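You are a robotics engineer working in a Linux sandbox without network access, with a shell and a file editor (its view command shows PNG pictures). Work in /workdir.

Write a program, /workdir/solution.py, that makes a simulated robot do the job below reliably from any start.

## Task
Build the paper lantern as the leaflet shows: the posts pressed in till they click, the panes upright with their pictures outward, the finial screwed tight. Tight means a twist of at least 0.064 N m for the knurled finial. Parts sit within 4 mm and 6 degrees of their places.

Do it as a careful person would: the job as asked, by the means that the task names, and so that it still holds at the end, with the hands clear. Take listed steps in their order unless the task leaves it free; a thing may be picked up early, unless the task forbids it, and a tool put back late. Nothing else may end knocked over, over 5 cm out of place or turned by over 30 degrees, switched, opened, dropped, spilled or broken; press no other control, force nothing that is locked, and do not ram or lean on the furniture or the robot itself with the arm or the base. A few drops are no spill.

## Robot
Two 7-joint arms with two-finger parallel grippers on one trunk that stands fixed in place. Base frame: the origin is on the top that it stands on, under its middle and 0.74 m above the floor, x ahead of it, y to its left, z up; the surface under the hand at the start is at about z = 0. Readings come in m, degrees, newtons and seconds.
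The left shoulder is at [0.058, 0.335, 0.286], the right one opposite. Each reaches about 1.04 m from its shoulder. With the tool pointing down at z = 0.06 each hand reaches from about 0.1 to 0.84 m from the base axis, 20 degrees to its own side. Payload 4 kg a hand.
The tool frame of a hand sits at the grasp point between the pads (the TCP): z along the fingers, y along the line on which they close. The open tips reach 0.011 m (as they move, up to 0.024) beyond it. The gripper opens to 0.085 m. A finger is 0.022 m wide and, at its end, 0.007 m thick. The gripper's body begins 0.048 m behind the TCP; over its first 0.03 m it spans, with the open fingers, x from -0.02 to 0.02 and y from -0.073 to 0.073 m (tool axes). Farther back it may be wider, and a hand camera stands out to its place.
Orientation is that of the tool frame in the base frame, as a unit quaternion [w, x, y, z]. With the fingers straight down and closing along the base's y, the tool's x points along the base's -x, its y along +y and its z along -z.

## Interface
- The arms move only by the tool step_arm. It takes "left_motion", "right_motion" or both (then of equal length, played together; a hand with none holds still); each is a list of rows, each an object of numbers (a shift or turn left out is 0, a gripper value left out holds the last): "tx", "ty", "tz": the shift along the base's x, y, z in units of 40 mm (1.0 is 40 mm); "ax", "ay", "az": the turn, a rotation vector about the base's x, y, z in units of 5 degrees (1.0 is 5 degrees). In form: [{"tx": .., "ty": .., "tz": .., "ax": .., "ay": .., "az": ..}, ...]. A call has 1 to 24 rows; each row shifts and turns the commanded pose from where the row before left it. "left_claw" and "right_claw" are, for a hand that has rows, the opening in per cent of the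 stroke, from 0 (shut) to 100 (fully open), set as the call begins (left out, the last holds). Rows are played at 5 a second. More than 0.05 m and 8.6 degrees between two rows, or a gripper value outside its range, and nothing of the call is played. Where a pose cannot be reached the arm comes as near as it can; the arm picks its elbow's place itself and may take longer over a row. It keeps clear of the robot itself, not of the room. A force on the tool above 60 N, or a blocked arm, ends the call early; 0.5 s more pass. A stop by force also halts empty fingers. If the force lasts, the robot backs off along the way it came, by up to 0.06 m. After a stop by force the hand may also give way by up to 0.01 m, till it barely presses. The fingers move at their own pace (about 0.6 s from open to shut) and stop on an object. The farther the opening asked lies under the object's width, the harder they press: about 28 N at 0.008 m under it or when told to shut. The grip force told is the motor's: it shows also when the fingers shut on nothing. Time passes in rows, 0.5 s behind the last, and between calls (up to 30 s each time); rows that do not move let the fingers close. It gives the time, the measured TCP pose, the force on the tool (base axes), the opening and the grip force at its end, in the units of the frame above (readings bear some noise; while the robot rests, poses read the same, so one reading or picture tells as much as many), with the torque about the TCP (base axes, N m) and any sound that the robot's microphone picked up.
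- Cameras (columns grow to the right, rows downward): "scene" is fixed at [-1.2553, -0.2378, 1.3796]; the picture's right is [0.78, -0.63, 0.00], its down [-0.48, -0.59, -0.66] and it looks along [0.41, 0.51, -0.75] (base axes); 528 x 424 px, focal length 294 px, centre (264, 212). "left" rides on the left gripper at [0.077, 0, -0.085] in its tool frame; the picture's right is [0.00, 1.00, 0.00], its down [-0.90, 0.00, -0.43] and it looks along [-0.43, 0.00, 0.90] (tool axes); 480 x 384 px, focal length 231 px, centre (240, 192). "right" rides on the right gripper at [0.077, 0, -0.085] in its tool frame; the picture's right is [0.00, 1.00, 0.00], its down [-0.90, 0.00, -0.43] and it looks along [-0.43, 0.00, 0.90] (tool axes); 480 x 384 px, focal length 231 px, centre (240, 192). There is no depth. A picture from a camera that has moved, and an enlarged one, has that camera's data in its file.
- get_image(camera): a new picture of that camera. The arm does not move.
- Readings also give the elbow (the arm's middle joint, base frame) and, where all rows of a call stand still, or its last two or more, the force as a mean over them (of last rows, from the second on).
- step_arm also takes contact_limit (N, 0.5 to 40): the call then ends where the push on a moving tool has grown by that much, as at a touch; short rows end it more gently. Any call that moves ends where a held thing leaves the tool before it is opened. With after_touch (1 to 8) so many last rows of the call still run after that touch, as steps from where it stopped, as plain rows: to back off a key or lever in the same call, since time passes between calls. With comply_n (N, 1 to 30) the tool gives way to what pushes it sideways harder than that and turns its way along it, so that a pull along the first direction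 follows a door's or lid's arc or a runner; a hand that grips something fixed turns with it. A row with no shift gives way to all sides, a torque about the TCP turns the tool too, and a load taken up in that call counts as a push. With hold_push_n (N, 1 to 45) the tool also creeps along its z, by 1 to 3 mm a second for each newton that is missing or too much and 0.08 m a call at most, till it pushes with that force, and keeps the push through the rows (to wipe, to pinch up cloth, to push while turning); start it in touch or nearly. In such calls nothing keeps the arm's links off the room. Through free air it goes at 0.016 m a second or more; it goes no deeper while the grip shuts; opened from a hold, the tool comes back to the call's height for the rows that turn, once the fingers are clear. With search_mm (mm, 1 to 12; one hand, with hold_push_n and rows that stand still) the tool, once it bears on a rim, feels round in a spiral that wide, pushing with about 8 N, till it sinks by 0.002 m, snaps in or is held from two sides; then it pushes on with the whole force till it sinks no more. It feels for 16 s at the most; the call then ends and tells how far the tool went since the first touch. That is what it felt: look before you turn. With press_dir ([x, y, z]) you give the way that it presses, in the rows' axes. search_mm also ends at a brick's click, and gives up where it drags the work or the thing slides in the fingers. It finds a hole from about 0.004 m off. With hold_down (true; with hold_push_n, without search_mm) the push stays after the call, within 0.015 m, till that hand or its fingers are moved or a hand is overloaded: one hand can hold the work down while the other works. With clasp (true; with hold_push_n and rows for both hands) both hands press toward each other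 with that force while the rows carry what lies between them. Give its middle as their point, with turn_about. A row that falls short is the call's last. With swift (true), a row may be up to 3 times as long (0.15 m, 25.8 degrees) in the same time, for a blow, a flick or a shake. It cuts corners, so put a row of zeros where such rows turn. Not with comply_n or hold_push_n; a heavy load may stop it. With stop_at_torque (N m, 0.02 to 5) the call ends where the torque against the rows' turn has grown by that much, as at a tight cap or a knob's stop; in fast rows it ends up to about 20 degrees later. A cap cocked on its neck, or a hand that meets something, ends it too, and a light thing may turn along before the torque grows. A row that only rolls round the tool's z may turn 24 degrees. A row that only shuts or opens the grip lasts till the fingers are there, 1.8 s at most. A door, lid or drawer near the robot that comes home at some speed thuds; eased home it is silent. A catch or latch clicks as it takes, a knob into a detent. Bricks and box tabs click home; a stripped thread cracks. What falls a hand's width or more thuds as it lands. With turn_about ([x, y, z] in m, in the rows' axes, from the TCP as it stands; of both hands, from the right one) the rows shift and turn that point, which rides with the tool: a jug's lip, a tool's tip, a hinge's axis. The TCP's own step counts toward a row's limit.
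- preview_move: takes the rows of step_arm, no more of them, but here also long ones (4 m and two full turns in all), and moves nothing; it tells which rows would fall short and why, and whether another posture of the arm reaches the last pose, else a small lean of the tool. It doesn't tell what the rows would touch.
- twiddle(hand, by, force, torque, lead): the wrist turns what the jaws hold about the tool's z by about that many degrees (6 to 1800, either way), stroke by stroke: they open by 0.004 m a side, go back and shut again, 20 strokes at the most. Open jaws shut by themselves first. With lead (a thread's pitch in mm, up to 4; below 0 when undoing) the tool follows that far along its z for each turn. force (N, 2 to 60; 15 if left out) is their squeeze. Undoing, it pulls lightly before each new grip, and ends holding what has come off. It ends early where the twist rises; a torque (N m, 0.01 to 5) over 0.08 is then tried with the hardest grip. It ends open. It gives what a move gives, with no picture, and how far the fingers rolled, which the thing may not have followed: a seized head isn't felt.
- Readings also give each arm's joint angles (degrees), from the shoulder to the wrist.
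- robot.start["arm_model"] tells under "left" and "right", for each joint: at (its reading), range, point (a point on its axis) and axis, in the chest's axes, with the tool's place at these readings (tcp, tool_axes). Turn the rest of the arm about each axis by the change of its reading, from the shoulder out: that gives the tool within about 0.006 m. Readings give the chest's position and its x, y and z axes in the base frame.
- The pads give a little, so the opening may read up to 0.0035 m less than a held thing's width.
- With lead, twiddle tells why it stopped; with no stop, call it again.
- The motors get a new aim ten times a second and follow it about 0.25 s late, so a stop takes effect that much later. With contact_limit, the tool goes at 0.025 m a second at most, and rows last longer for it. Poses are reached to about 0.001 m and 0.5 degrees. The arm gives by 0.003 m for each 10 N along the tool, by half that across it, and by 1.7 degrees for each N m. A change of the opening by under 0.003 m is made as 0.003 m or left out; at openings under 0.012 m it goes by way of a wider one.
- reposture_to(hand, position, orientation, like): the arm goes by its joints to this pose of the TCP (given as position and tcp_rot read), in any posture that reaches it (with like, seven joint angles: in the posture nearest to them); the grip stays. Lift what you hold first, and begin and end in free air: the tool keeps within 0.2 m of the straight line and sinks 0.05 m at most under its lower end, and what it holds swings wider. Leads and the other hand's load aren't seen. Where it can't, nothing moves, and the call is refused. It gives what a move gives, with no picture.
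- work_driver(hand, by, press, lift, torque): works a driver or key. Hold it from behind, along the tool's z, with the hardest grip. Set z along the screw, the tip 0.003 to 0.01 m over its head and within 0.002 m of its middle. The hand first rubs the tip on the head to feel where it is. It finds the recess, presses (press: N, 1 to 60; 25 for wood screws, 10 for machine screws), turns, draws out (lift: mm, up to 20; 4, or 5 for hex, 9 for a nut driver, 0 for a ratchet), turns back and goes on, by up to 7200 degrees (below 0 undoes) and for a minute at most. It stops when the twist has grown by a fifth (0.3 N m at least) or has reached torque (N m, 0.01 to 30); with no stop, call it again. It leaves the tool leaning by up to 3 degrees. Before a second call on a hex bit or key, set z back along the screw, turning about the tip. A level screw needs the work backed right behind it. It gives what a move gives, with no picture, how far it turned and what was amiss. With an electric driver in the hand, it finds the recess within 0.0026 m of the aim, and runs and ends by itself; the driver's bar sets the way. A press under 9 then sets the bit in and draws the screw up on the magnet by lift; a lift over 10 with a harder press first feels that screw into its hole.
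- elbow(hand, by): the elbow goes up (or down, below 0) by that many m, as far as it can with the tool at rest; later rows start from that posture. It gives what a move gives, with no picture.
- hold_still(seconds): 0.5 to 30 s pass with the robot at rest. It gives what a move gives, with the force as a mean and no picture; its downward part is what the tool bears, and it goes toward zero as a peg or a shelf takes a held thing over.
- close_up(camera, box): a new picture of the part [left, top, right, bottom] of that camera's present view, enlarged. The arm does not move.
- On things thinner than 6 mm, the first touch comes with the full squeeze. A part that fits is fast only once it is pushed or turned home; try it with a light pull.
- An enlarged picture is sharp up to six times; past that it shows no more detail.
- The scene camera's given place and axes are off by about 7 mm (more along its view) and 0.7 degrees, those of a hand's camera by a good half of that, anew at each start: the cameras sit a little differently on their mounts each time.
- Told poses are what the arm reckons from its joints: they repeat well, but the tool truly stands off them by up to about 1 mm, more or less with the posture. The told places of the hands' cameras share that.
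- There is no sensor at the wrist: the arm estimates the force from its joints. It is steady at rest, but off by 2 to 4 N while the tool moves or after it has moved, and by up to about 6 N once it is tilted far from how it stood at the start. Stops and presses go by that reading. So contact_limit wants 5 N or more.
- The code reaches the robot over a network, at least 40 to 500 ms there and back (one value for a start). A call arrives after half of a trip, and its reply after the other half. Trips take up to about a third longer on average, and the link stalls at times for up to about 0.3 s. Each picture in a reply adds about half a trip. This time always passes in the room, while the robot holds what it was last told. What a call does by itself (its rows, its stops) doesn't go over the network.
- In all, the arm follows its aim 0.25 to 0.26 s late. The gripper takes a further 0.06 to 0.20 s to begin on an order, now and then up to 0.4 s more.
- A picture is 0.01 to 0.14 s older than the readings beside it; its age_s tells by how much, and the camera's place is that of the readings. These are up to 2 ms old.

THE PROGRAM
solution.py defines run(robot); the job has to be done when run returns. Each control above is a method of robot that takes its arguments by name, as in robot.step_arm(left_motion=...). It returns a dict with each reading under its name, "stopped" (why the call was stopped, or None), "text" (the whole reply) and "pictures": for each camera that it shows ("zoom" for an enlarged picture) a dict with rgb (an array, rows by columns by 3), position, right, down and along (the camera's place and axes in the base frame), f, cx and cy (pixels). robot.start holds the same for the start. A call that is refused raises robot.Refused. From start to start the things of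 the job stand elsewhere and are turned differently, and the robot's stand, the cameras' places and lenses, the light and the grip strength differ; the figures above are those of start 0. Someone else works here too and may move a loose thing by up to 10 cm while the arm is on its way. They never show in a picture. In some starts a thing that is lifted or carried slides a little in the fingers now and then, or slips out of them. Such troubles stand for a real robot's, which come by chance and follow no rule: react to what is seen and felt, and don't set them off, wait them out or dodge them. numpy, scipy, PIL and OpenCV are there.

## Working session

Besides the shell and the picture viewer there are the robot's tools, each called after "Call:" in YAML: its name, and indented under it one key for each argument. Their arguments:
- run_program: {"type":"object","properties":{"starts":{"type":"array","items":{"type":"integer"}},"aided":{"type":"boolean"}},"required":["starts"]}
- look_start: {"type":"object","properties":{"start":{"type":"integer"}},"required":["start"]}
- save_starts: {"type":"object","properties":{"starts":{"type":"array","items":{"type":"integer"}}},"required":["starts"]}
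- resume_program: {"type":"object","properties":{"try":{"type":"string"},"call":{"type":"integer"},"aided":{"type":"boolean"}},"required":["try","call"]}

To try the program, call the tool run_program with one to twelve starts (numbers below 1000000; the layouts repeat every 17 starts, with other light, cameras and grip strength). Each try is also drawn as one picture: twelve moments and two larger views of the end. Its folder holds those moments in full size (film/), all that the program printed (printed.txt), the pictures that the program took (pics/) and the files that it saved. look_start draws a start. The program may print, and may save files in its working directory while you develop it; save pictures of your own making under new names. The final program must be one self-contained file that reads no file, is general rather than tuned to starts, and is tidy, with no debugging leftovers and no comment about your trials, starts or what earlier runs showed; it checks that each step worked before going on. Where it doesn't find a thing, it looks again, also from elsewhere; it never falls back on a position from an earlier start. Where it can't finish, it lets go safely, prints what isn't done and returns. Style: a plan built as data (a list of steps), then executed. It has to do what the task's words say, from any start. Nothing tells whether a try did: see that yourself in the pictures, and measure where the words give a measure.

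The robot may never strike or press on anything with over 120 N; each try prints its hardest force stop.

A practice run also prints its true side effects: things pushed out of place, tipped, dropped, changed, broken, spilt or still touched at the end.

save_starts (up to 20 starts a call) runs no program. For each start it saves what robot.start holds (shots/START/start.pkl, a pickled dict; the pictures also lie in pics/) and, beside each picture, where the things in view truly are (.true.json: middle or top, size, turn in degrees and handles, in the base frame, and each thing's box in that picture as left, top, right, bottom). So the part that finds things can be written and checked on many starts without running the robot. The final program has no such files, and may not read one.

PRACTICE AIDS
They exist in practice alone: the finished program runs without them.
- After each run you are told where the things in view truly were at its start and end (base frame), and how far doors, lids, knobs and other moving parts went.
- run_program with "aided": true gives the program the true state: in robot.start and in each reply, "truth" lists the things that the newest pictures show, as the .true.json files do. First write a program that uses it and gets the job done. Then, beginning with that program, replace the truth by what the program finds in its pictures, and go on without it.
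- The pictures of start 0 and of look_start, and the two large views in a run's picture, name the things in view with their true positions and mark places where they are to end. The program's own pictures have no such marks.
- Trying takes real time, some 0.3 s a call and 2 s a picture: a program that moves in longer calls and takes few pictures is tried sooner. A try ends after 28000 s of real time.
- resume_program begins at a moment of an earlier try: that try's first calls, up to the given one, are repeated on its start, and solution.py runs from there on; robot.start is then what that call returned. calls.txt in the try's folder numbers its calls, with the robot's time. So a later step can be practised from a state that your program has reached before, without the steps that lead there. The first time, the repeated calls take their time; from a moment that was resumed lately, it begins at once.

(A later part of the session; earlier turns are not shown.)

```bash
cd /workdir && cat src/00_head.py src/10_shapes.py
```

```text
"""Builds the paper lantern: posts, tea light, panes, roof and finial.

The hand cameras find every part by its colour and outline and measure it again in the
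fingers. The job is a list of steps; each step is checked before the next one begins.
Lengths are in metres, angles in degrees, poses are 4 x 4 matrices in the base frame.
"""
import collections
import contextlib
import dataclasses
import functools
import heapq
import itertools
import math

import cv2
import numpy as np
from scipy.ndimage import gaussian_filter, map_coordinates
from scipy.spatial import ConvexHull
from scipy.spatial.transform import Rotation
from scipy.special import expit

MM = 0.001
UP = np.array([0.0, 0.0, 1.0])
WORK_CENTRE, WORK_RADIUS = np.array([0.3, 0.0, 0.0]), 0.58
STROKE, LONG_STEP = 0.085, 0.048
STILL = {"tx": 0.0}


class Trouble(Exception):
    """An action did not turn out as it should."""


class NoGrasp(Trouble):
    """No hand can take a part from where it is to where it should go."""


# ---------------------------------------------------------------- poses

def shift(x=0.0, y=0.0, z=0.0):
    pose = np.eye(4)
    pose[:3, 3] = x, y, z
    return pose


def turn(x=0.0, y=0.0, z=0.0):
    """A turn by a rotation vector in degrees."""
    pose = np.eye(4)
    pose[:3, :3] = cv2.Rodrigues(np.radians([x, y, z]))[0]
    return pose


def inverse(pose):
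    back = np.eye(4)
    back[:3, :3] = pose[:3, :3].T
    back[:3, 3] = -pose[:3, :3].T @ pose[:3, 3]
    return back


def apply(pose, points):
    return np.asarray(points, float) @ pose[:3, :3].T + pose[:3, 3]


def unit(vector):
    return vector / np.maximum(np.linalg.norm(vector, axis=-1, keepdims=True), 1e-12)


def wrap(angle, period=360.0):
    return (angle + period / 2) % period - period / 2


def azimuth(vector):
    return math.degrees(math.atan2(vector[1], vector[0]))


def angle_between(a, b):
    return math.degrees(math.acos(np.clip(unit(a) @ unit(b), -1.0, 1.0)))


def difference(start, end):
    """The shift and the turn (base axes) that lead from one pose to another."""
    spin = Rotation.from_matrix(end[:3, :3] @ start[:3, :3].T).as_rotvec(degrees=True)
    return end[:3, 3] - start[:3, 3], spin


def moved(pose, offset=(0, 0, 0), spin=(0, 0, 0)):
    """The pose shifted along, and turned in place about, the base axes."""
    result = turn(*spin) @ pose
    result[:3, 3] = pose[:3, 3] + offset
    return result


def raised(pose, height):
    return moved(pose, height * UP)


def at_height(pose, z):
    return raised(pose, z - pose[2, 3])


def gap(a, b):
    """Distance and angle between two poses."""
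    offset, spin = difference(a, b)
    return np.linalg.norm(offset), np.linalg.norm(spin)


def pointing_down(heading, lean=0.0):
    """Tool axes with the camera looking toward heading; lean turns its view downward."""
    return turn(z=heading) @ turn(y=180.0 + lean)


def plumb(pose):
    """A tool pose turned in place to point straight down."""
    return shift(*pose[:3, 3]) @ pointing_down(azimuth(pose[:3, 1]) - 90)


class Frame:
    """A pose that may ride on another frame."""

    def __init__(self, pose=None, carrier=None):
        self.pose, self.carrier = pose, carrier

    @property
    def world(self):
        return self.pose if self.carrier is None else self.carrier.world @ self.pose

    def attach(self, carrier):
        """Changes the carrier and stays in place."""
        self.pose = self.world if carrier is None else inverse(carrier.world) @ self.world
        self.carrier = carrier


def best_outcome(frames, starts, trial):
    """Runs a trial from several poses of the first frame; keeps and gives the best outcome."""
    def put(poses):
        for frame, pose in zip(frames, poses):
            frame.pose = pose

    before, outcomes = [frame.pose for frame in frames[1:]], []
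    for start in starts:
        put([start, *before])
        outcomes.append((trial(), [frame.pose for frame in frames]))
    outcome, poses = max(outcomes, key=lambda pair: pair[0])
    put(poses)
    return outcome


def slid(pose):
    """A pose, and those a little up and down its own axis."""
    return [pose @ shift(z=slide * MM) for slide in (0, -12, 12)]


# ---------------------------------------------------------------- shapes

class Solid:
    """A convex body. Its paint names the colour that lies within its outline."""

    def __init__(self, corners, paint=None):
        hull = ConvexHull(corners)
        self.corners, self.paint = hull.points[hull.vertices], paint
        self.planes = np.unique(hull.equations.round(7), axis=0)
        face, corner = np.nonzero(hull.neighbors > np.arange(len(hull.neighbors))[:, None])
        self.ends = hull.points[hull.simplices[face[:, None], (corner[:, None] + [1, 2]) % 3]]
        self.faces = hull.equations[np.stack([face, hull.neighbors[face, corner]], axis=1)]

    def distance(self, points):
        """How far the points lie outside, at least; below 0 inside."""
        return (points @ self.planes[:, :3].T + self.planes[:, 3]).max(axis=-1)

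    def entry(self, eye, rays):
        """At which multiple of each ray it enters the body; infinite where it does not."""
        height = self.planes[:, :3] @ eye + self.planes[:, 3]
        slope = rays @ self.planes[:, :3].T
        crossing = -height / np.where(np.abs(slope) < 1e-9, 1e-9, slope)
        falling = slope <= -1e-9
        near = np.where(falling, crossing, -np.inf).max(axis=-1)
        far = np.where(falling, np.inf, crossing).min(axis=-1)
        return np.where((near < far) & (near > 0), near, np.inf)

    def dots(self, spacing):
        """Points along all its edges."""
        lengths = np.linalg.norm(self.ends[:, 1] - self.ends[:, 0], axis=1)
        between = [np.linspace(*ends, math.ceil(length / spacing) + 1)[1:-1]
                   for ends, length in zip(self.ends, lengths)]
        return np.vstack([self.corners] + between)

    def outline(self, eye):
        """The edges that bound the body as seen from the eye."""
        facing = self.faces[..., :3] @ eye + self.faces[..., 3] > 0
        return self.ends[facing[:, 0] != facing[:, 1]]


def block(x, y, z, paint=None):
    """A box from three ranges in mm; a single number is a half width."""
    ranges = [(-r, r) if np.isscalar(r) else r for r in (x, y, z)]
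    return Solid(np.array(list(itertools.product(*ranges))) * MM, paint)


def stack(levels, paint=None, sides=4):
    """A square or round body from (height, half width) levels in mm."""
    angles = np.radians((np.arange(sides) + 0.5) * 360 / sides)
    ring = np.column_stack([np.cos(angles), np.sin(angles)]) / (math.sqrt(0.5) if sides == 4 else 1)
    return Solid([np.append(xy * half, z) * MM for z, half in levels for xy in ring], paint)


def disc(height, radius):
    """A round, flat mark."""
    return stack([(height, radius), (height + 0.05, radius)], sides=24)


def placed(solid, pose):
    return Solid(apply(pose, solid.corners), solid.paint)


def limb(start, end, radius):
    """A round rod between two points."""
    directions = [d for d in itertools.product((-1, 0, 1), repeat=3) if any(d)]
    ball = radius * 1.06 * unit(np.array(directions))
    return Solid(np.vstack([start + ball, end + ball]))


class Thing(Frame):
    """A rigid thing: its solids, the flat marks on them and after how many degrees it repeats."""

    def __init__(self, name, solids, marks=(), period=360.0):
        super().__init__()
        self.name, self.solids, self.marks, self.period = name, solids, list(marks), period
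        self.paint, self.round = solids[0].paint, period == 1
        self.corners = np.vstack([solid.corners for solid in solids])
        self.centre = (self.corners.min(0) + self.corners.max(0)) / 2
        self.radius = np.linalg.norm(self.corners - self.centre, axis=1).max()
        self.rests = [np.eye(4)]
        self.last_seen, self.askew = None, False

    @property
    def extent(self):
        return apply(self.world, self.corners)

    @property
    def middle(self):
        return apply(self.world, self.centre)

    @property
    def holder(self):
        return self.carrier if isinstance(self.carrier, Hand) else None

    @property
    def upright(self):
        return self.world[2, 2] > 0.9

    def forget(self):
        """Gives up the thing's pose; where it was last stays as a hint."""
        if self.pose is not None:
            self.last_seen, self.pose, self.carrier = self.middle * [1, 1, 0], None, None

    def distance(self, points):
        local = apply(inverse(self.world), points)
        return np.min([solid.distance(local) for solid in self.solids], axis=0)

    def entry(self, eye, rays):
        back = inverse(self.world)
        eye, rays = apply(back, eye), rays @ back[:3, :3].T
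        return np.min([solid.entry(eye, rays) for solid in self.solids], axis=0)


@dataclasses.dataclass(eq=False)
class Grasp:
    """A way to hold a part."""

    pose: np.ndarray     # of the tool, in the part's frame
    width: float         # of the part between the pads
    price: float         # 0 for the firmest hold
    clasp: float = 0.0   # the opening to ask for; near the width, the grip is gentle
    plunge: float = 0.0  # how much deeper the fingers feel their way before they shut
    play: float = 0.005  # how much narrower the part may prove, once they are shut

    @property
    def open_width(self):
        return min(self.width + 0.022, STROKE)

    def on(self, part):
        """The tool's pose for taking a part. A round one turns to the pads: they close level."""
        pose = part.world @ self.pose
        if part.holder or not part.round:
            return pose
        skew = wrap(math.degrees(math.atan2(pose[2, 1], pose[2, 2])), 180)
        pivot = shift(z=tip_reach(self.width) - 5 * MM)
        return pose @ pivot @ turn(x=-np.clip(skew, -15, 15)) @ inverse(pivot)


def grasps_of(width, holds, headings, leans=range(-90, 91, 15), **manner):
    """Grasps from lengths in mm.

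    A hold is a point (y, z) that the fingers point at, and the depth by which their tips reach
    beyond it. The first hold is the firmest.
    """
    return [Grasp(shift(0, y * MM, z * MM) @ pointing_down(heading, lean)
                  @ shift(z=depth * MM - tip_reach(width * MM)), width * MM, 0.4 * rank, **manner)
            for heading in headings for lean in leans for rank, (y, z, depth) in enumerate(holds)]


class Part(Thing):
    """A thing to be fitted.

    It has grasps to fit it with, and passing ones that leave those free for the other hand.
    On the table it rests at one of its tilts. It is doubtful while it is not known which way
    round it is, and presumed while it is only thought to have dropped into its place.
    """

    def __init__(self, name, solids, period, tilts, grasps, passing=(), marks=()):
        super().__init__(name, solids, marks, period)
        self.grasps, self.passing = grasps, list(passing)
        self.steep_grasps = [grasp for grasp in grasps if grasp.pose[2, 2] < -0.999]
        self.rests = [self.resting(tilt) for tilt in tilts]
        self.grasp, self.doubtful, self.presumed = None, False, False

    @property
    def ready(self):
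        """Whether a hand holds it as it is to be fitted."""
        return self.holder is not None and self.grasp in self.grasps and not self.doubtful

    def lost_near(self, place):
        return (self.pose is None and self.last_seen is not None
                and np.linalg.norm((self.last_seen - place[:3, 3])[:2]) < 0.015)

    def grounded(self, attitude):
        """The part's pose in some attitude, on the table at the origin."""
        pose = shift(*-apply(attitude, self.centre)) @ attitude
        return raised(pose, -apply(pose, self.corners)[:, 2].min())

    def resting(self, tilt):
        return self.grounded(turn(y=tilt))

    def laid_down(self):
        """Its pose on the table at the origin that differs least from how it lies now."""
        return self.grounded(self.world)

    def rough_grasps(self):
        """Grasps from all sides, however the part lies: the jaws turn and centre it."""
        found, floor = [], self.extent[:, 2].min()
        for heading, lean, aside in itertools.product(
                range(0, 360, 15), range(-45, 46, 15), (0.0, -0.015, 0.015)):
            attitude = pointing_down(heading, lean)
            across = (self.extent - self.middle) @ attitude[:3, 1]
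            width = np.ptp(across) + 2 * abs(aside)
            tips = self.middle + (aside + (across.min() + across.max()) / 2) * attitude[:3, 1]
            spare = tips[2] - floor - 11 * MM * abs(attitude[2, 0]) - 3 * MM
            tool = shift(*tips) @ attitude @ shift(z=min(spare, 8 * MM) - tip_reach(0.024))
            found.append(Grasp(inverse(self.world) @ tool, width, abs(aside) / 0.015,
                               clasp=self.grasps[0].clasp, play=width - 15 * MM))
        return found


class Post(Part):
    """A grooved post on its peg; all four are alike."""

    def __init__(self):
        solids = [stack([(12, 9), (110, 9), (118, 7.5)], "dark wood"),
                  block(5.5, 5.5, (0, 12), "light wood")]
        grasps = grasps_of(18, [(0, 98, 14), (0, 98, 5), (0, 98, -2)], SQUARE, range(-30, 31, 15))
        passing = self.side_grasps((50, 34, 66, 22), (65, 90, 110, 135))
        super().__init__("post", solids, 90, (90,), grasps, passing)

    @staticmethod
    def side_grasps(heights, leans):
        holds = [(0, z, depth) for depth in (6, 1, -2) for z in heights]
        return grasps_of(18, holds, SQUARE, [sign * lean for sign in (-1, 1) for lean in leans])

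    def laid_down(self):
        rests = [self.rests[0] @ turn(z=angle) for angle in SQUARE]
        return max(rests, key=lambda rest: rest[2, :3] @ self.world[2, :3])

    def rough_grasps(self):
        return self.side_grasps((82, 96, 108, 22), (45, 65, 90, 110, 135))


class Pane(Part):
    """A pane; turned by one of its symmetries it keeps its outline."""

    def __init__(self, picture, paint):
        self.symmetries = [shift(z=52.25 * MM) @ flip @ shift(z=-52.25 * MM)
                           for flip in (turn(), turn(z=180), turn(y=180), turn(x=180))]
        holds = [(0, 90, 14), (10, 90, 14), (-10, 90, 14), (0, 96, 9), (10, 96, 9), (-10, 96, 9)]
        grasps = grasps_of(2.4, holds, (90, -90), range(-60, 61, 15))
        holds = [(0, 52.25 + along, 0) for along in (0, -14, 14, -28, 28)]
        passing = grasps_of(79.2, holds, (0, 180), (-90, 90), clasp=75 * MM, plunge=5 * MM)
        holds = [(28, 52.25, 8), (-28, 52.25, 8)]
        passing += grasps_of(2.4, holds, (90, -90), (-120, -90, -60, 60, 90, 120))
        upside_down = self.symmetries[3]
        passing += [dataclasses.replace(grasp, pose=upside_down @ grasp.pose) for grasp in grasps]
        solids = [block(1.2, 39.6, (0, 104.5), paint)]
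        super().__init__(f"{picture} pane", solids, 180, (90,), grasps, grasps + passing)


def fixed(name, solids, pose=np.eye(4)):
    thing = Thing(name, solids)
    thing.pose = pose
    return thing


# Each part has its origin under its middle. The lantern's x points away from the white mark,
# a pane's x away from its picture.
SOCKETS = [shift(x * MM, y * MM, 14 * MM) for x in (45, -45) for y in (45, -45)]
TEA_LIGHT_PLACE = shift(z=20 * MM)
PANE_PLACES = {side: turn(z=angle) @ shift(-45 * MM, 0, 26 * MM)
               for side, angle in (("front", 0), ("right", 90), ("back", 180), ("left", -90))}
ROOF_PLACE = shift(z=124 * MM)
FINIAL_LOOSE, FINIAL_HOME = shift(z=54 * MM), shift(z=48 * MM)
POST_SLOTS = [shift(x * MM, y * MM, 10 * MM) for x in (30, -30) for y in (30, -30)]
PANE_SLOTS = [shift(x * MM, y * MM, 6 * MM) for x in (39.7, -39.7) for y in (58, -58)]
SQUARE, ROUND, ALL_LEANS = range(0, 360, 90), range(0, 360, 30), range(-135, 136, 15)


def make_base():
    flat = (26.0, 26.05)
    marks = [block((-65.5, -55.5), 25, flat, "white"), disc(26, 20.5)]
    marks += [placed(block(6, 6, flat), at_height(socket, 0)) for socket in SOCKETS]
    return Thing("base", [block(66, 66, (0, 26), "brown")], marks, period=90)


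def make_tea_light():
    solids = [stack([(0, 19.1), (18.4, 19.1)], "white", 24),
              stack([(18.4, 2.2), (26, 4.9), (38, 0.8)], "brass", 12)]
    grasps = grasps_of(38, [(0, 13, 5.5)], range(0, 360, 15), ALL_LEANS, clasp=33 * MM)
    return Part("tea light", solids, 1, (0, 90, 133), grasps, marks=[disc(18.4, 19.1)])


def make_roof():
    solids = [stack([(12.7, 58.2), (30.5, 16)], "orange"), block(61.8, 61.8, (0, 12.7), "wood"),
              block(15.8, 15.8, (29.5, 48)), stack([(48, 3), (56.5, 3)], "brass", 8)]
    return Part("roof", solids, 90, (0,), grasps_of(32, [(0, 41, 7.5), (0, 41, 4)], SQUARE))


def make_finial():
    solids = [stack([(0, 11.75), (15.2, 11.75)], "brass", 24),
              stack([(16, 3.5), (22.5, 6.7), (26, 5.7), (31.8, 0.9)], "brass", 16)]
    grasps = grasps_of(24, [(0, 8, 5.5), (0, 13, 3.5), (0, 9, 1.5)], ROUND, ALL_LEANS)
    return Part("finial", solids, 1, (0, 90, 121), grasps, marks=[disc(15.2, 11.25)])


def make_post_rack():
    return Thing("post rack", [block(52, 52, (0, 22), "light wood")], period=90)


def make_pane_rack():
    return Thing("pane rack", [block(58, 108, (0, 22), "light wood")], period=180)


def make_leaflet():
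    corners = [(x, y, z) for y in (-210, 210) for x, z in ((-96, 0), (96, 0), (0, 265))]
    return Thing("leaflet", [Solid(np.array(corners) * MM, "paper")], period=180)


def make_mast():
    return fixed("mast", [stack([(0, 54), (80, 54)], sides=12), block((-120, 78), 30, (75, 118)),
                          block(22, 22, (100, 1000))])


def tip_reach(opening):
    """How far the finger tips reach beyond the TCP."""
    return float(np.interp(opening, [0, 0.02, 0.039, 0.06, STROKE], [24, 24, 22.4, 18.5, 11])) * MM


def gripper(opening):
    """The gripper's solids in the tool frame; the first two are its finger tips."""
    half, tip = opening / 2 / MM, tip_reach(opening) / MM
    knuckle = 61 + 13 * opening / STROKE
    finger = [(11, half, tip), (11, half + 7.5, tip), (11, half + 14, tip - 18),
              (11, half, tip - 38), (11, half + 14, tip - 38)]
    link = [(14, half + 4, tip - 36), (14, half + 17, tip - 30), (20, half + 33, tip - 46),
            (20, knuckle, -60), (20, knuckle, -95), (20, 10, -95), (20, 10, -55)]
    solids = [Solid([np.array([sx * x, sy * y, z]) * MM for x, y, z in part for sx in (-1, 1)])
              for part in (finger, link) for sy in (-1, 1)]
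    return solids + [block(20, 38, (-80, -48)), stack([(-78, 39), (-170, 46)], sides=12),
                     block((-53, -35), 18, (-120, -80)), block((62, 98), 14, (-120, -79)),
                     block((30, 76), 46, (-156, -124))]


@functools.cache
def gripper_dots(millimetres):
    """Points all over the hand at an opening, and the room that each of them wants."""
    solids = gripper(millimetres * MM) + [stack([(-170, 47), (-350, 47)], sides=10)]
    tips = np.vstack([solid.dots(5 * MM) for solid in solids[:2]])
    rest = np.vstack([solid.dots(11 * MM) for solid in solids[2:]])
    return np.vstack([tips, rest]), np.repeat([1.2 * MM, 5 * MM], [len(tips), len(rest)])


def room(points, obstacles):
    """How far each point is from the table and from the nearest obstacle."""
    gaps = points[:, 2].copy()
    for thing in obstacles:
        near = np.linalg.norm(points - thing.middle, axis=1) < thing.radius + 0.06
        if near.any():
            gaps[near] = np.minimum(gaps[near], thing.distance(points[near]))
    return gaps


def clearance(pose, opening, obstacles):
    """The room to spare around the whole hand, and around all but its finger tips."""
    points, wanted = gripper_dots(round(opening / MM))
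    spare = room(apply(pose, points), obstacles) - wanted
    return spare.min(), spare[wanted > 2 * MM].min()
```

```bash
cd /workdir && cat src/40_scene.py
```

```text
# ---------------------------------------------------------------- the workplace

GOOD_FIT, CLEAR_FIT = 0.5, 0.7
VIEW_SPREAD = (0.4, 0.4, 0.4, 0.04, 0.04, 0.04)
LIFTS = np.array([0.0, 0.04, 0.08, 0.13, 0.19, 0.26, 0.34])


class Terrain:
    """The bare table, and heights to keep above: over clutter on it and over all beyond it."""

    CELL, CLUTTER, BEYOND = 0.01, 0.065, 0.3
    middle, radius = WORK_CENTRE, math.inf

    def __init__(self):
        ticks = np.arange(-0.95, 0.95, self.CELL)
        self.grid = np.dstack(np.meshgrid(ticks, ticks, [0.0])) + WORK_CENTRE
        self.bare = np.zeros(self.grid.shape[:2], bool)
        self.clutter, self.beyond = self.bare.copy(), self.bare.copy()
        self.height = np.zeros(self.bare.shape)

    def spread(self, cells):
        """Each cell's distance from the nearest of some cells."""
        return cv2.distanceTransform(np.uint8(~cells), cv2.DIST_L2, 3).clip(0, 1e3) * self.CELL

    def chart(self, views, things):
        """Reads the bare table, its edge and the clutter on it from wide views."""
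        sights = [evidence([view], [view.depth_map(things)], "table", self.grid) for view in views]
        table, seen = np.max(sights, axis=0)
        self.bare = table > 0.5
        roomy = np.uint8(self.spread(~self.bare) > 0.02)
        _, labels, stats, _ = cv2.connectedComponentsWithStats(roomy)
        large = np.isin(labels, 1 + np.flatnonzero(stats[1:, cv2.CC_STAT_AREA] > 100))
        outline = cv2.convexHull(cv2.findNonZero(np.uint8(self.spread(large) <= 0.03)))
        self.beyond = cv2.fillConvexPoly(np.zeros(large.shape, np.uint8), outline, 1) == 0
        self.clutter = (seen > 0) & ~self.bare & ~self.beyond
        self.discount(things)

    def discount(self, things):
        """Takes known things out of the clutter, and with them whatever is too small to count."""
        for thing in things:
            self.clutter &= thing.distance(self.grid + 0.012 * UP) > 0.03
        self.clutter &= self.spread(self.spread(~self.clutter) > 0.03) < 0.05
        heaps = self.CLUTTER * np.clip(1.5 - self.spread(self.clutter) / 0.02, 0, 1)
        walls = np.minimum(6 * self.spread(~self.beyond), self.BEYOND)
        self.height = np.maximum(heaps, walls)

    def match(self, thing):
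        """The pose in which a large thing covers most clutter; None where it covers little."""
        count = math.ceil(thing.radius / self.CELL) + 3
        patch = np.dstack(np.meshgrid(*[np.arange(-count, count + 1) * self.CELL] * 2, [1 * MM]))
        best = 0.6, None
        for yaw in range(0, int(thing.period), 3):
            outside = thing.solids[0].distance(apply(turn(z=-yaw), patch))
            inner, ring = np.float32(outside < 0), np.float32((outside > 0) & (outside < 0.03))
            kernel = inner / inner.sum() - 0.3 * ring / ring.sum()
            score = cv2.filter2D(np.float32(self.clutter), -1, kernel)
            peak = np.unravel_index(score.argmax(), score.shape)
            if score[peak] > best[0]:
                best = score[peak], shift(*self.grid[peak]) @ turn(z=yaw)
        return best[1]

    def cells(self, points):
        index = np.rint((points - self.grid[0, 0]) / self.CELL).astype(int)
        index = index.clip(0, len(self.grid) - 1)
        return index[..., 1], index[..., 0]

    def distance(self, points):
        return points[:, 2] - self.height[self.cells(points)]

    def spare(self):
        """How far each cell is from anything but bare table."""
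        return self.spread(~self.bare | (self.height > 0))


class Workplace:
    """What is known of the things on the table, and the ways to look at and get about them."""

    def __init__(self, robot):
        self.rig = Rig(robot)
        self.base, self.leaflet = make_base(), make_leaflet()
        self.post_rack, self.pane_rack = make_post_rack(), make_pane_rack()
        self.posts = [Post() for _ in SOCKETS]
        self.panes = {picture: Pane(picture, paint) for picture, paint in PANE_PAINTS.items()}
        self.tea_light, self.roof, self.finial = make_tea_light(), make_roof(), make_finial()
        self.parts = [*self.posts, self.tea_light, *self.panes.values(), self.roof, self.finial]
        self.terrain = Terrain()

    def known(self, *but):
        """The things whose places are known, but for some and what they carry."""
        things = [self.base, self.leaflet, self.post_rack, self.pane_rack, *self.parts]
        return [t for t in things if t.pose is not None and t not in but and t.carrier not in but]

    def load(self, carrier):
        return [part for part in self.parts if part.pose is not None and part.carrier is carrier]

    # ------------------------------------------------------------ getting about

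    def obstacles(self, hand):
        return self.known(hand) + self.rig.stand + self.rig.other(hand).body()

    def passable(self, hand, start, goals, opening):
        """Whether hand and load keep well off all things on the way through the goals."""
        things = self.known(hand) + [self.terrain]
        robot = self.rig.stand + self.rig.other(hand).body()
        ends = start, goals[-1]
        least_swing = min(0.14, *(hand.swing(pose) - MM for pose in ends))
        least_room = max(-4 * MM, min(0, *(clearance(p, opening, robot)[0] - MM for p in ends)))
        for pose in hand.course(start, goals):
            if (hand.swing(pose) < least_swing or clearance(pose, opening, things)[0] < 0.02
                    or clearance(pose, opening, robot)[0] < least_room):
                return False
            if hand.held:
                dots = apply(pose @ hand.held.pose, hand.held.solids[0].dots(0.012))
                if room(dots, things).min() < 0.02 or room(dots, robot).min() < 0.005:
                    return False
        return True

    def way_to(self, hand, goal, opening, onward=()):
        """Poses that lead up, across and down to a goal, as low and straight as is safe."""
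        start = hand.aim
        for via in hand.detours(start, goal):
            refusals = 0
            for z in min(start[2, 3], goal[2, 3]) + LIFTS:
                first, *across = [at_height(p, max(z, p[2, 3])) for p in [start, *via, goal]]
                up = [first] if z > start[2, 3] + MM else []
                down = [goal] if z > goal[2, 3] + MM else []
                way = up + across + down
                if refusals < 2 and self.passable(hand, first, across, max(hand.opening, opening)):
                    if hand.can_follow(way + list(onward)):
                        return way
                    refusals += 1
        return []

    def travel(self, hand, goal, opening=None, onward=()):
        """Moves to a goal, if there is a safe way to it and the arm could go onward from there."""
        if hand.flipped and not hand.held:
            self.park(hand)
        way = self.way_to(hand, goal, opening or 0.0, onward)
        if not way and hand.twisted:
            self.park(hand)
            way = self.way_to(hand, goal, opening or 0.0, onward)
        if way:
            hand.sweep(way, opening)
        return bool(way) and (not onward or hand.can_follow(onward))

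    def must_travel(self, hand, goal):
        if not self.travel(hand, goal):
            self.park(self.rig.other(hand))
            self.park(hand)
            if not self.travel(hand, goal):
                raise NoGrasp(f"there is no free way for the {hand.name} hand")

    def rise(self, hand, height, step=0.015):
        """Lifts a hand straight up; slantwise or turning where the arm cannot do that."""
        slants = [(0, 0), *itertools.product((10, 25, 50), range(0, 360, 45))]
        ways = [apply(turn(z=heading), [math.tan(math.radians(slant)), 0, 1])
                for slant, heading in slants]
        goals = [moved(hand.aim, height * way) for way in ways]
        if not hand.held:
            goals += [plumb(goals[0]) @ turn(z=roll) for roll in (0, 45, -45, 90, -90)]
        hand.move(next((goal for goal in goals if hand.can_follow([goal])), goals[0]), step=step)

    def perch(self, hand, forward, sideways, lean=2.0):
        """A pose high over the table, with the camera looking toward the other arm."""
        return shift(forward, hand.side * sideways, 0.42) @ pointing_down(-90 * hand.side, lean)

    def park(self, hand):
        """Takes a hand out of the way, and its arm into an easy posture."""
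        lantern = 0.0 if self.base.pose is None else hand.side * self.base.pose[1, 3]
        goal = self.perch(hand, 0.37, max(0.57, lantern + 0.47))
        if gap(hand.pose, goal)[0] > 0.02:
            way = self.way_to(hand, goal, 0.0)
            if way:
                hand.sweep(way)
            else:
                self.rise(hand, max(0.25 - hand.aim[2, 3], 0.0), 0.04)
                with contextlib.suppress(Trouble):
                    self.rise(hand, max(0.36 - hand.aim[2, 3], 0.0), 0.04)
                hand.untwist(goal)
        if hand.twisted:
            hand.untwist(goal)

    # ------------------------------------------------------------ looking

    def vantages(self, hand, points, distances, leans, ignored=()):
        """Poses from which a free hand sees the points, as (worth, heading, pose)."""
        target = (points.min(0) + points.max(0)) / 2
        obstacles = self.obstacles(hand)
        found = []
        for heading, distance, lean in itertools.product(range(0, 360, 20), distances, leans):
            pose = hand.viewpoint(target, distance, heading, lean)
            strain = hand.strain(pose)
            if strain < 0.85 and clearance(pose, STROKE, obstacles + [self.terrain])[0] > 0.025:
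                eye = apply(pose, hand.camera[:3, 3])
                entries = [t.entry(eye, points - eye) for t in obstacles if t not in ignored]
                seen = np.mean(np.min(entries, axis=0) > 0.98)
                found.append((seen - 0.3 * strain - 0.6 * distance / distances[0], heading, pose))
        return found

    def tour(self, hand, things, distances, leans, earlier=(), along=np.zeros(3)):
        """Views of some things, one for each distance, from new headings or along a line."""
        points = np.vstack([thing.extent for thing in things])
        self.park(self.rig.other(hand))
        views, headings = [], [azimuth(view.camera[:3, 2]) for view in earlier]
        for distance in distances:
            def worth(vantage):
                apart = min([abs(wrap(vantage[1] - h)) for h in headings] + [100])
                facing = abs((vantage[2] @ hand.camera)[:3, 2] @ along)
                return vantage[0] + apart / 100 + 2 * facing - gap(hand.pose, vantage[2])[1] / 700

            ranges = distance * np.array([1, 1.35, 1.8])
            vantages = self.vantages(hand, points, ranges, leans, things)
            for _, heading, pose in sorted(vantages, key=worth, reverse=True)[:4]:
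                if self.travel(hand, pose, STROKE):
                    views.append(hand.look(points, 1.2 + 0.03 / np.ptp(points, axis=0).max()))
                    headings.append(heading)
                    break
        return views

    def free_hands(self):
        return [hand for hand in self.rig.hands if not hand.held]

    def hands_by_distance(self, point):
        return sorted(self.rig.hands, key=lambda hand: np.linalg.norm(hand.pose[:3, 3] - point))

    def nearest_hand(self, point):
        """The free hand that works most easily over a point."""
        def unease(hand):
            return abs(np.linalg.norm((point - hand.shoulder)[:2]) - 0.36)
        return min(self.free_hands(), key=unease)

    def survey(self, forward=0.3):
        """Wide views of the whole work area from the free hands."""
        views = []
        for hand in sorted(self.rig.hands, key=lambda hand: -hand.side * hand.pose[1, 3]):
            self.park(hand)
        for hand in self.free_hands():
            for sideways, lean in ((0.52, 2.0), (0.12, 12.0)):
                if self.travel(hand, self.perch(hand, forward, sideways, lean), STROKE):
                    views.append(hand.look())
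            self.park(hand)
        return views

    def spot(self, thing, views, centre, radius, rests, ruled_out=()):
        """Puts a thing where its colours are best seen; tells whether they are seen at all."""
        others = self.known(thing) + list(ruled_out)
        pose, score = max((search(views, thing, rest, centre, radius, others) for rest in rests),
                          key=lambda found: found[1])
        if score > 0.08:
            thing.pose, thing.carrier, thing.askew = pose, None, False
        return score > 0.08

    def looseness(self, thing):
        """How far a thing at rest may be from where it is thought to be."""
        if thing.carrier is self.pane_rack:
            return 1.2, 1.5, 0.3, 0.3, 1.2, 1
        if thing.carrier is self.post_rack:
            return 1.5, 1.5, 0.3, 0.5, 0.5, 2.5
        if thing.holder:
            return 4, 1, 4, 2, 4, 2
        if thing.askew:
            return 2.5, 2.5, 2.5, 3, 3, 3
        yaw = 0 if thing.round and thing.upright else min(12.0, 0.25 / thing.radius)
        return 4.5, 4.5, 0.3, 0, 0, yaw

    def refine(self, thing, views, spread, reach):
        """Fits a thing to the views; gives the share of its outline that is really there."""
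        unknowns = [Unknown(thing, spread, shift(*apply(thing.pose, thing.centre)))]
        unknowns += [Unknown(view, VIEW_SPREAD) for view in views[1:]]
        return fit(views, [thing], unknowns, self.known(thing) + self.load(thing), reach)[thing]

    def open_ground(self, points):
        """Which points lie on the table, and not under the leaflet."""
        on_table = ~self.terrain.beyond[self.terrain.cells(points)]
        return on_table & (self.leaflet.distance(points + MM * UP) > 0)

    def track_down(self, part, views, centre, radius, ruled_out=()):
        """Gives a part the pose, in any attitude, that suits the views best; tells how well."""
        others = self.known(part) + list(ruled_out)
        stray = Stray(views, part, centre, radius, others, self.open_ground)

        def trial():
            support = self.refine(part, views, self.looseness(part), 14 * MM)
            score = stray.score(part.pose)
            return support + score, support * (score > 0.08)

        poses = stray.poses(8)
        if not poses:
            return 0.0
        part.carrier, part.askew = None, True
        best_outcome([part, *views], poses, trial)
        return best_outcome([part, *views], slid(part.pose), trial)[1]

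    def settle(self, part, views):
        """Gives a part the pose, at rest on the table, that suits best; tells how well."""
        centre = part.middle
        poses = [part.pose for rest in part.rests if self.spot(part, views, centre, 0.03, [rest])]
        if not poses:
            return 0.0
        return best_outcome([part, *views], poses,
                            lambda: self.refine(part, views, self.looseness(part), 14 * MM))

    def inspect(self, thing):
        """Looks closely where a thing seems to be; gives the views if it is there."""
        centre, distance = thing.middle, 0.19 + 1.2 * thing.radius
        hand = self.nearest_hand(centre)
        views = self.tour(hand, [thing, *self.load(thing)], (distance,) * 2, (-12, 5))
        if not views:
            return []
        if thing not in self.parts:
            support = self.refine(thing, views, self.looseness(thing), 14 * MM)
        else:
            support = 0.0 if thing.passing else self.settle(thing, views)
            if support < CLEAR_FIT:
                resting = support, thing.pose, False
                views += self.tour(hand, [thing], (distance,), (-25, -12), views)
                support = self.track_down(thing, views, centre, thing.radius + 0.04)
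                fallen = support - 0.05, thing.pose, True
                support, thing.pose, thing.askew = max(resting, fallen, key=lambda found: found[0])
        if support <= GOOD_FIT:
            return []
        self.terrain.discount([thing])
        if thing.round:
            # Its x axis is made to point down, as in its resting poses.
            thing.pose = thing.pose @ turn(z=azimuth(-thing.pose[2, :3]))
        if isinstance(thing, Pane):
            thing.doubtful = True
            self.read_picture(thing, views)
        return views

    def catch_up(self, views, sought):
        """Notes where large things have been moved to, lest they be taken for the thing sought."""
        for thing in (self.roof, self.post_rack, self.pane_rack):
            if views and thing in self.known(sought) and thing.carrier is None and not thing.askew:
                others = self.known(thing)
                pose, score = search(views, thing, thing.rests[0], thing.middle, 0.12, others)
                offset = (pose - thing.pose)[:3, 3]
                if score > 0.2 and np.linalg.norm(offset) > 0.015:
                    thing.pose = moved(thing.pose, offset)

    def sightings(self, sought):
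        """Views to search in, with the range: first around the last known place, then all over."""
        def around(point, views):
            area = fixed("area", [block(150, 150, (0, 40))], shift(*point[:2]))
            return views + self.tour(self.nearest_hand(point), [area], (0.4, 0.4), (0, 12), views)

        views, last = [], sought.last_seen if sought.pose is None else sought.middle
        for _ in range(2) if last is not None else ():
            views = around(last, views)
            yield views, last, 0.22
        views = self.survey()
        self.catch_up(views, sought)
        yield views, WORK_CENTRE, WORK_RADIUS
        likeliest = 0.0 if last is None else last[1]
        for aside in sorted((-0.45, -0.15, 0.15, 0.45), key=lambda y: abs(y - likeliest)):
            point = WORK_CENTRE + [0, aside, 0]
            yield around(point, []), point, 0.26

    def locate(self, thing):
        """Finds a thing that is not where it was thought to be; gives close views of it."""
        believed = thing.pose
        for views, centre, radius in self.sightings(thing):
            ruled_out = []

            def sighted():
                if thing in self.parts and radius < WORK_RADIUS:
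                    return self.track_down(thing, views, centre, radius, ruled_out) > 0.4
                return self.spot(thing, views, centre, radius, thing.rests, ruled_out)

            while len(ruled_out) < 2 and views and sighted():
                close = self.inspect(thing)
                if close:
                    return close
                ruled_out.append(fixed("mistake", thing.solids, thing.pose))
            thing.pose = believed
        raise Trouble(f"the {thing.name} is nowhere to be seen")

    def take_stock(self):
        """Finds all things roughly, in wide views."""
        views = self.survey()
        self.terrain.chart(views, [])
        self.leaflet.pose = self.terrain.match(self.leaflet)
        if self.leaflet.pose is None:
            raise Trouble("the leaflet is not to be seen")
        fit(views, [self.leaflet], [Unknown(self.leaflet, (6, 12, 0, 0, 0, 2))], (), 0.03, 4 * MM)

        def sighted(thing, attitudes=1):
            return self.spot(thing, views, WORK_CENTRE, WORK_RADIUS, thing.rests[:attitudes])

        sighted(self.base)
        sighted(self.roof)
        for parts, rack, slots in reversed(self.racks()):
            if sighted(rack):
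                for part, slot in zip(parts, slots):
                    part.pose, part.carrier = slot, rack
        sighted(self.tea_light)
        sighted(self.finial, attitudes=2)
        self.terrain.chart(views, self.known())

    def free_spots(self, part):
        """Points on the bare table, well away from all things: a few in easy reach of each arm."""
        spare, least = self.terrain.spare(), max(part.radius, 0.035)
        points, spare = self.terrain.grid[spare > least], spare[spare > least]
        for thing in self.known(part) + self.rig.stand:
            margin = 0.03 if thing is self.base else 0.0
            spare = np.minimum(spare, thing.distance(points + 0.012 * UP) - margin)
        spots = []
        for hand in self.rig.hands:
            ahead, aside, _ = (points - hand.shoulder).T
            price = (((np.hypot(ahead, aside) - 0.4) / 0.15) ** 2 + np.arctan2(aside, ahead) ** 4
                     + np.linalg.norm(points - self.base.middle, axis=1) / 0.4
                     - np.minimum(spare, 0.09) / 0.03)
            price[spare < least] = math.inf
            for _ in range(4):
                for spot in spots:
                    price[np.linalg.norm(points - spot, axis=1) < 0.07] = math.inf
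                if price.min(initial=math.inf) < 2:
                    spots.append(points[price.argmin()])
        return spots

    def racks(self):
        return [(self.posts, self.post_rack, POST_SLOTS),
                (list(self.panes.values()), self.pane_rack, PANE_SLOTS)]

    def base_in(self, view, rough):
        """The base's pose as one view alone shows it; None where it shows it badly."""
        base, others = self.base, self.known(self.base)
        base.pose, _ = search([view], base, np.eye(4), rough[:3, 3], 0.03, others)
        fit([view], [base], [Unknown(base, (5, 5, 5, 0, 0, 3))], others, 16 * MM)
        mark = base.marks[0].dots(4 * MM) * [1, 0.8, 1]
        mark[:, 0] = 0.5 * (mark[:, 0] + mark[:, 0].mean())
        poses = [base.pose @ turn(z=angle) for angle in SQUARE]
        whiteness = [coverage(view, apply(pose, mark), "white", ())[0] for pose in poses]
        base.pose = poses[int(np.argmax(whiteness))]
        support = fit([view], [base], [Unknown(base, (2, 2, 2, 0.3, 0.3, 1))], others)[base]
        found, base.pose = base.pose, rough
        return found if max(whiteness) > 0.3 and support > 0.6 else None

    def calibrate(self, name):
        """Learns how a hand's camera sits on its mount, from views of the base all round."""
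        hand, base = next(hand for hand in self.rig.hands if hand.name == name), self.base
        hand.lens.pose = np.eye(4)
        if base.pose is None:
            self.locate(base)
        views = self.tour(hand, [base], (0.24, 0.34, 0.24, 0.3), (0, 12))
        found = [(view, self.base_in(view, base.pose)) for view in views]
        found = [(view, pose) for view, pose in found if pose is not None]
        if len(found) < 3 or not self.reconcile(hand, *zip(*found)):
            hand.lens.pose = np.eye(4)
            self.locate(base)
            raise Trouble("the views of the base do not agree")

    def reconcile(self, hand, views, poses):
        """Fits the base and the camera's seat to all views at once; tells whether they agree."""
        base, lens = self.base, hand.lens
        terms = [np.hstack([np.eye(3, 2), -view.camera[:3, :3]]) for view in views]
        terms = np.vstack(terms + [0.1 * np.eye(5)[2:]])
        places = np.concatenate([pose[:3, 3] for pose in poses] + [np.zeros(3)])
        solution = np.linalg.lstsq(terms, places, rcond=None)[0]
        base.pose = shift(*solution[:2]) @ turn(z=azimuth(poses[0][:3, 0]))
        lens.pose = shift(*solution[2:])
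        wobbles = [Unknown(view, VIEW_SPREAD, roam=4) for view in views]
        unknowns = [Unknown(base, (3, 3, 0, 0, 0, 1), roam=0),
                    Unknown(lens, (2, 2, 3, 0.5, 0.5, 0.5), roam=0), *wobbles]
        support = fit(views, [base], unknowns, self.known(base), 8 * MM, 1.2 * MM)[base]
        return support > 0.65 and all(gap(w.frame.pose, w.start)[0] < 2 * MM for w in wobbles)

    def read_rack(self, parts, rack, slots):
        """Finds which of the parts stands in which slot of their rack, and which way round."""
        views = (rack.pose is not None and self.inspect(rack)) or self.locate(rack)
        flat = rack is self.pane_rack
        dummies = [fixed("slot", parts[0].solids, rack.pose @ slot) for slot in slots]
        if flat:
            hand = self.nearest_hand(rack.middle)
            views += self.tour(hand, dummies, (0.36,), (-25, -10), along=rack.pose[:3, 0])
        free = list(dummies)
        lost = [part for part in parts if part.pose is None]
        for part in self.load(rack) + lost:
            shares = [face_shares(dummy, part.paint, views, dummies) for dummy in free]
            shares = [np.average(share, weights=np.abs(weight) + 1e-6) for share, weight in shares]
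            if max(shares, default=0.0) > 0.2:
                slot = free.pop(int(np.argmax(shares)))
                part.pose, part.carrier = inverse(rack.pose) @ slot.pose, rack
            elif part.carrier is rack:
                part.forget()
        standing = self.load(rack)
        spread = (0.6, 1.5, 0.3, 0.3, 3, 0.7) if flat else (0.7, 0.7, 0.3, 0.7, 0.7, 2)
        unknowns = [Unknown(part, spread) for part in standing]
        support = fit(views, standing, unknowns, self.known(), 8 * MM)
        for pane in standing if flat else ():
            self.read_picture(pane, views)
            pane.doubtful = False
        for part in standing:
            if part in lost and part.last_seen is not None and support[part] < GOOD_FIT:
                part.pose = part.carrier = None

    def strip(self, pane, pose, height, paint, views):
        """The share of a paint in a level strip on the picture side of a pane at some pose."""
        grid = itertools.product([-1.2], range(-28, 29, 7), range(height - 3, height + 4, 3))
        points = apply(pose, np.array(list(grid)) * MM)
        facing = [view for view in views if unit(pane.middle - view.eye) @ pose[:3, 0] > 0.3]
        sights = [coverage(view, points, paint, self.known(pane)) for view in facing]
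        return np.mean([share for share, visible in sights if visible > 0.5] or [0.0])

    def read_picture(self, pane, views):
        """Turns a pane's pose so that its picture and the snow under it are where they show."""
        def snow(pose):
            white, coloured = (self.strip(pane, pose, 7, p, views) for p in ("paper", pane.paint))
            return white - coloured

        figure, weight = face_shares(pane, None, views, self.known())
        plain_back = (1 - np.minimum(figure / 0.14, 2)) @ weight / (np.abs(weight).sum() + 0.05)
        snows = np.array([snow(pane.world @ symmetry) for symmetry in pane.symmetries])
        scores = snows + [plain_back * flip[0, 0] + 0.1 * flip[2, 2] for flip in pane.symmetries]
        scores[0] += 0.25
        pane.pose = pane.pose @ pane.symmetries[np.argmax(scores)]
        pane.doubtful = pane.doubtful and snows[np.argmax(scores)] < 0.3

    def shows_top(self, pane, views):
        """Whether a pane's colour is seen to end at its top, from either side."""
        def ends(pose):
            under, over = (self.strip(pane, pose, z, pane.paint, views) for z in (96, 111))
            return under - over > 0.3

        return ends(pane.world) or ends(pane.world @ turn(z=180))
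```

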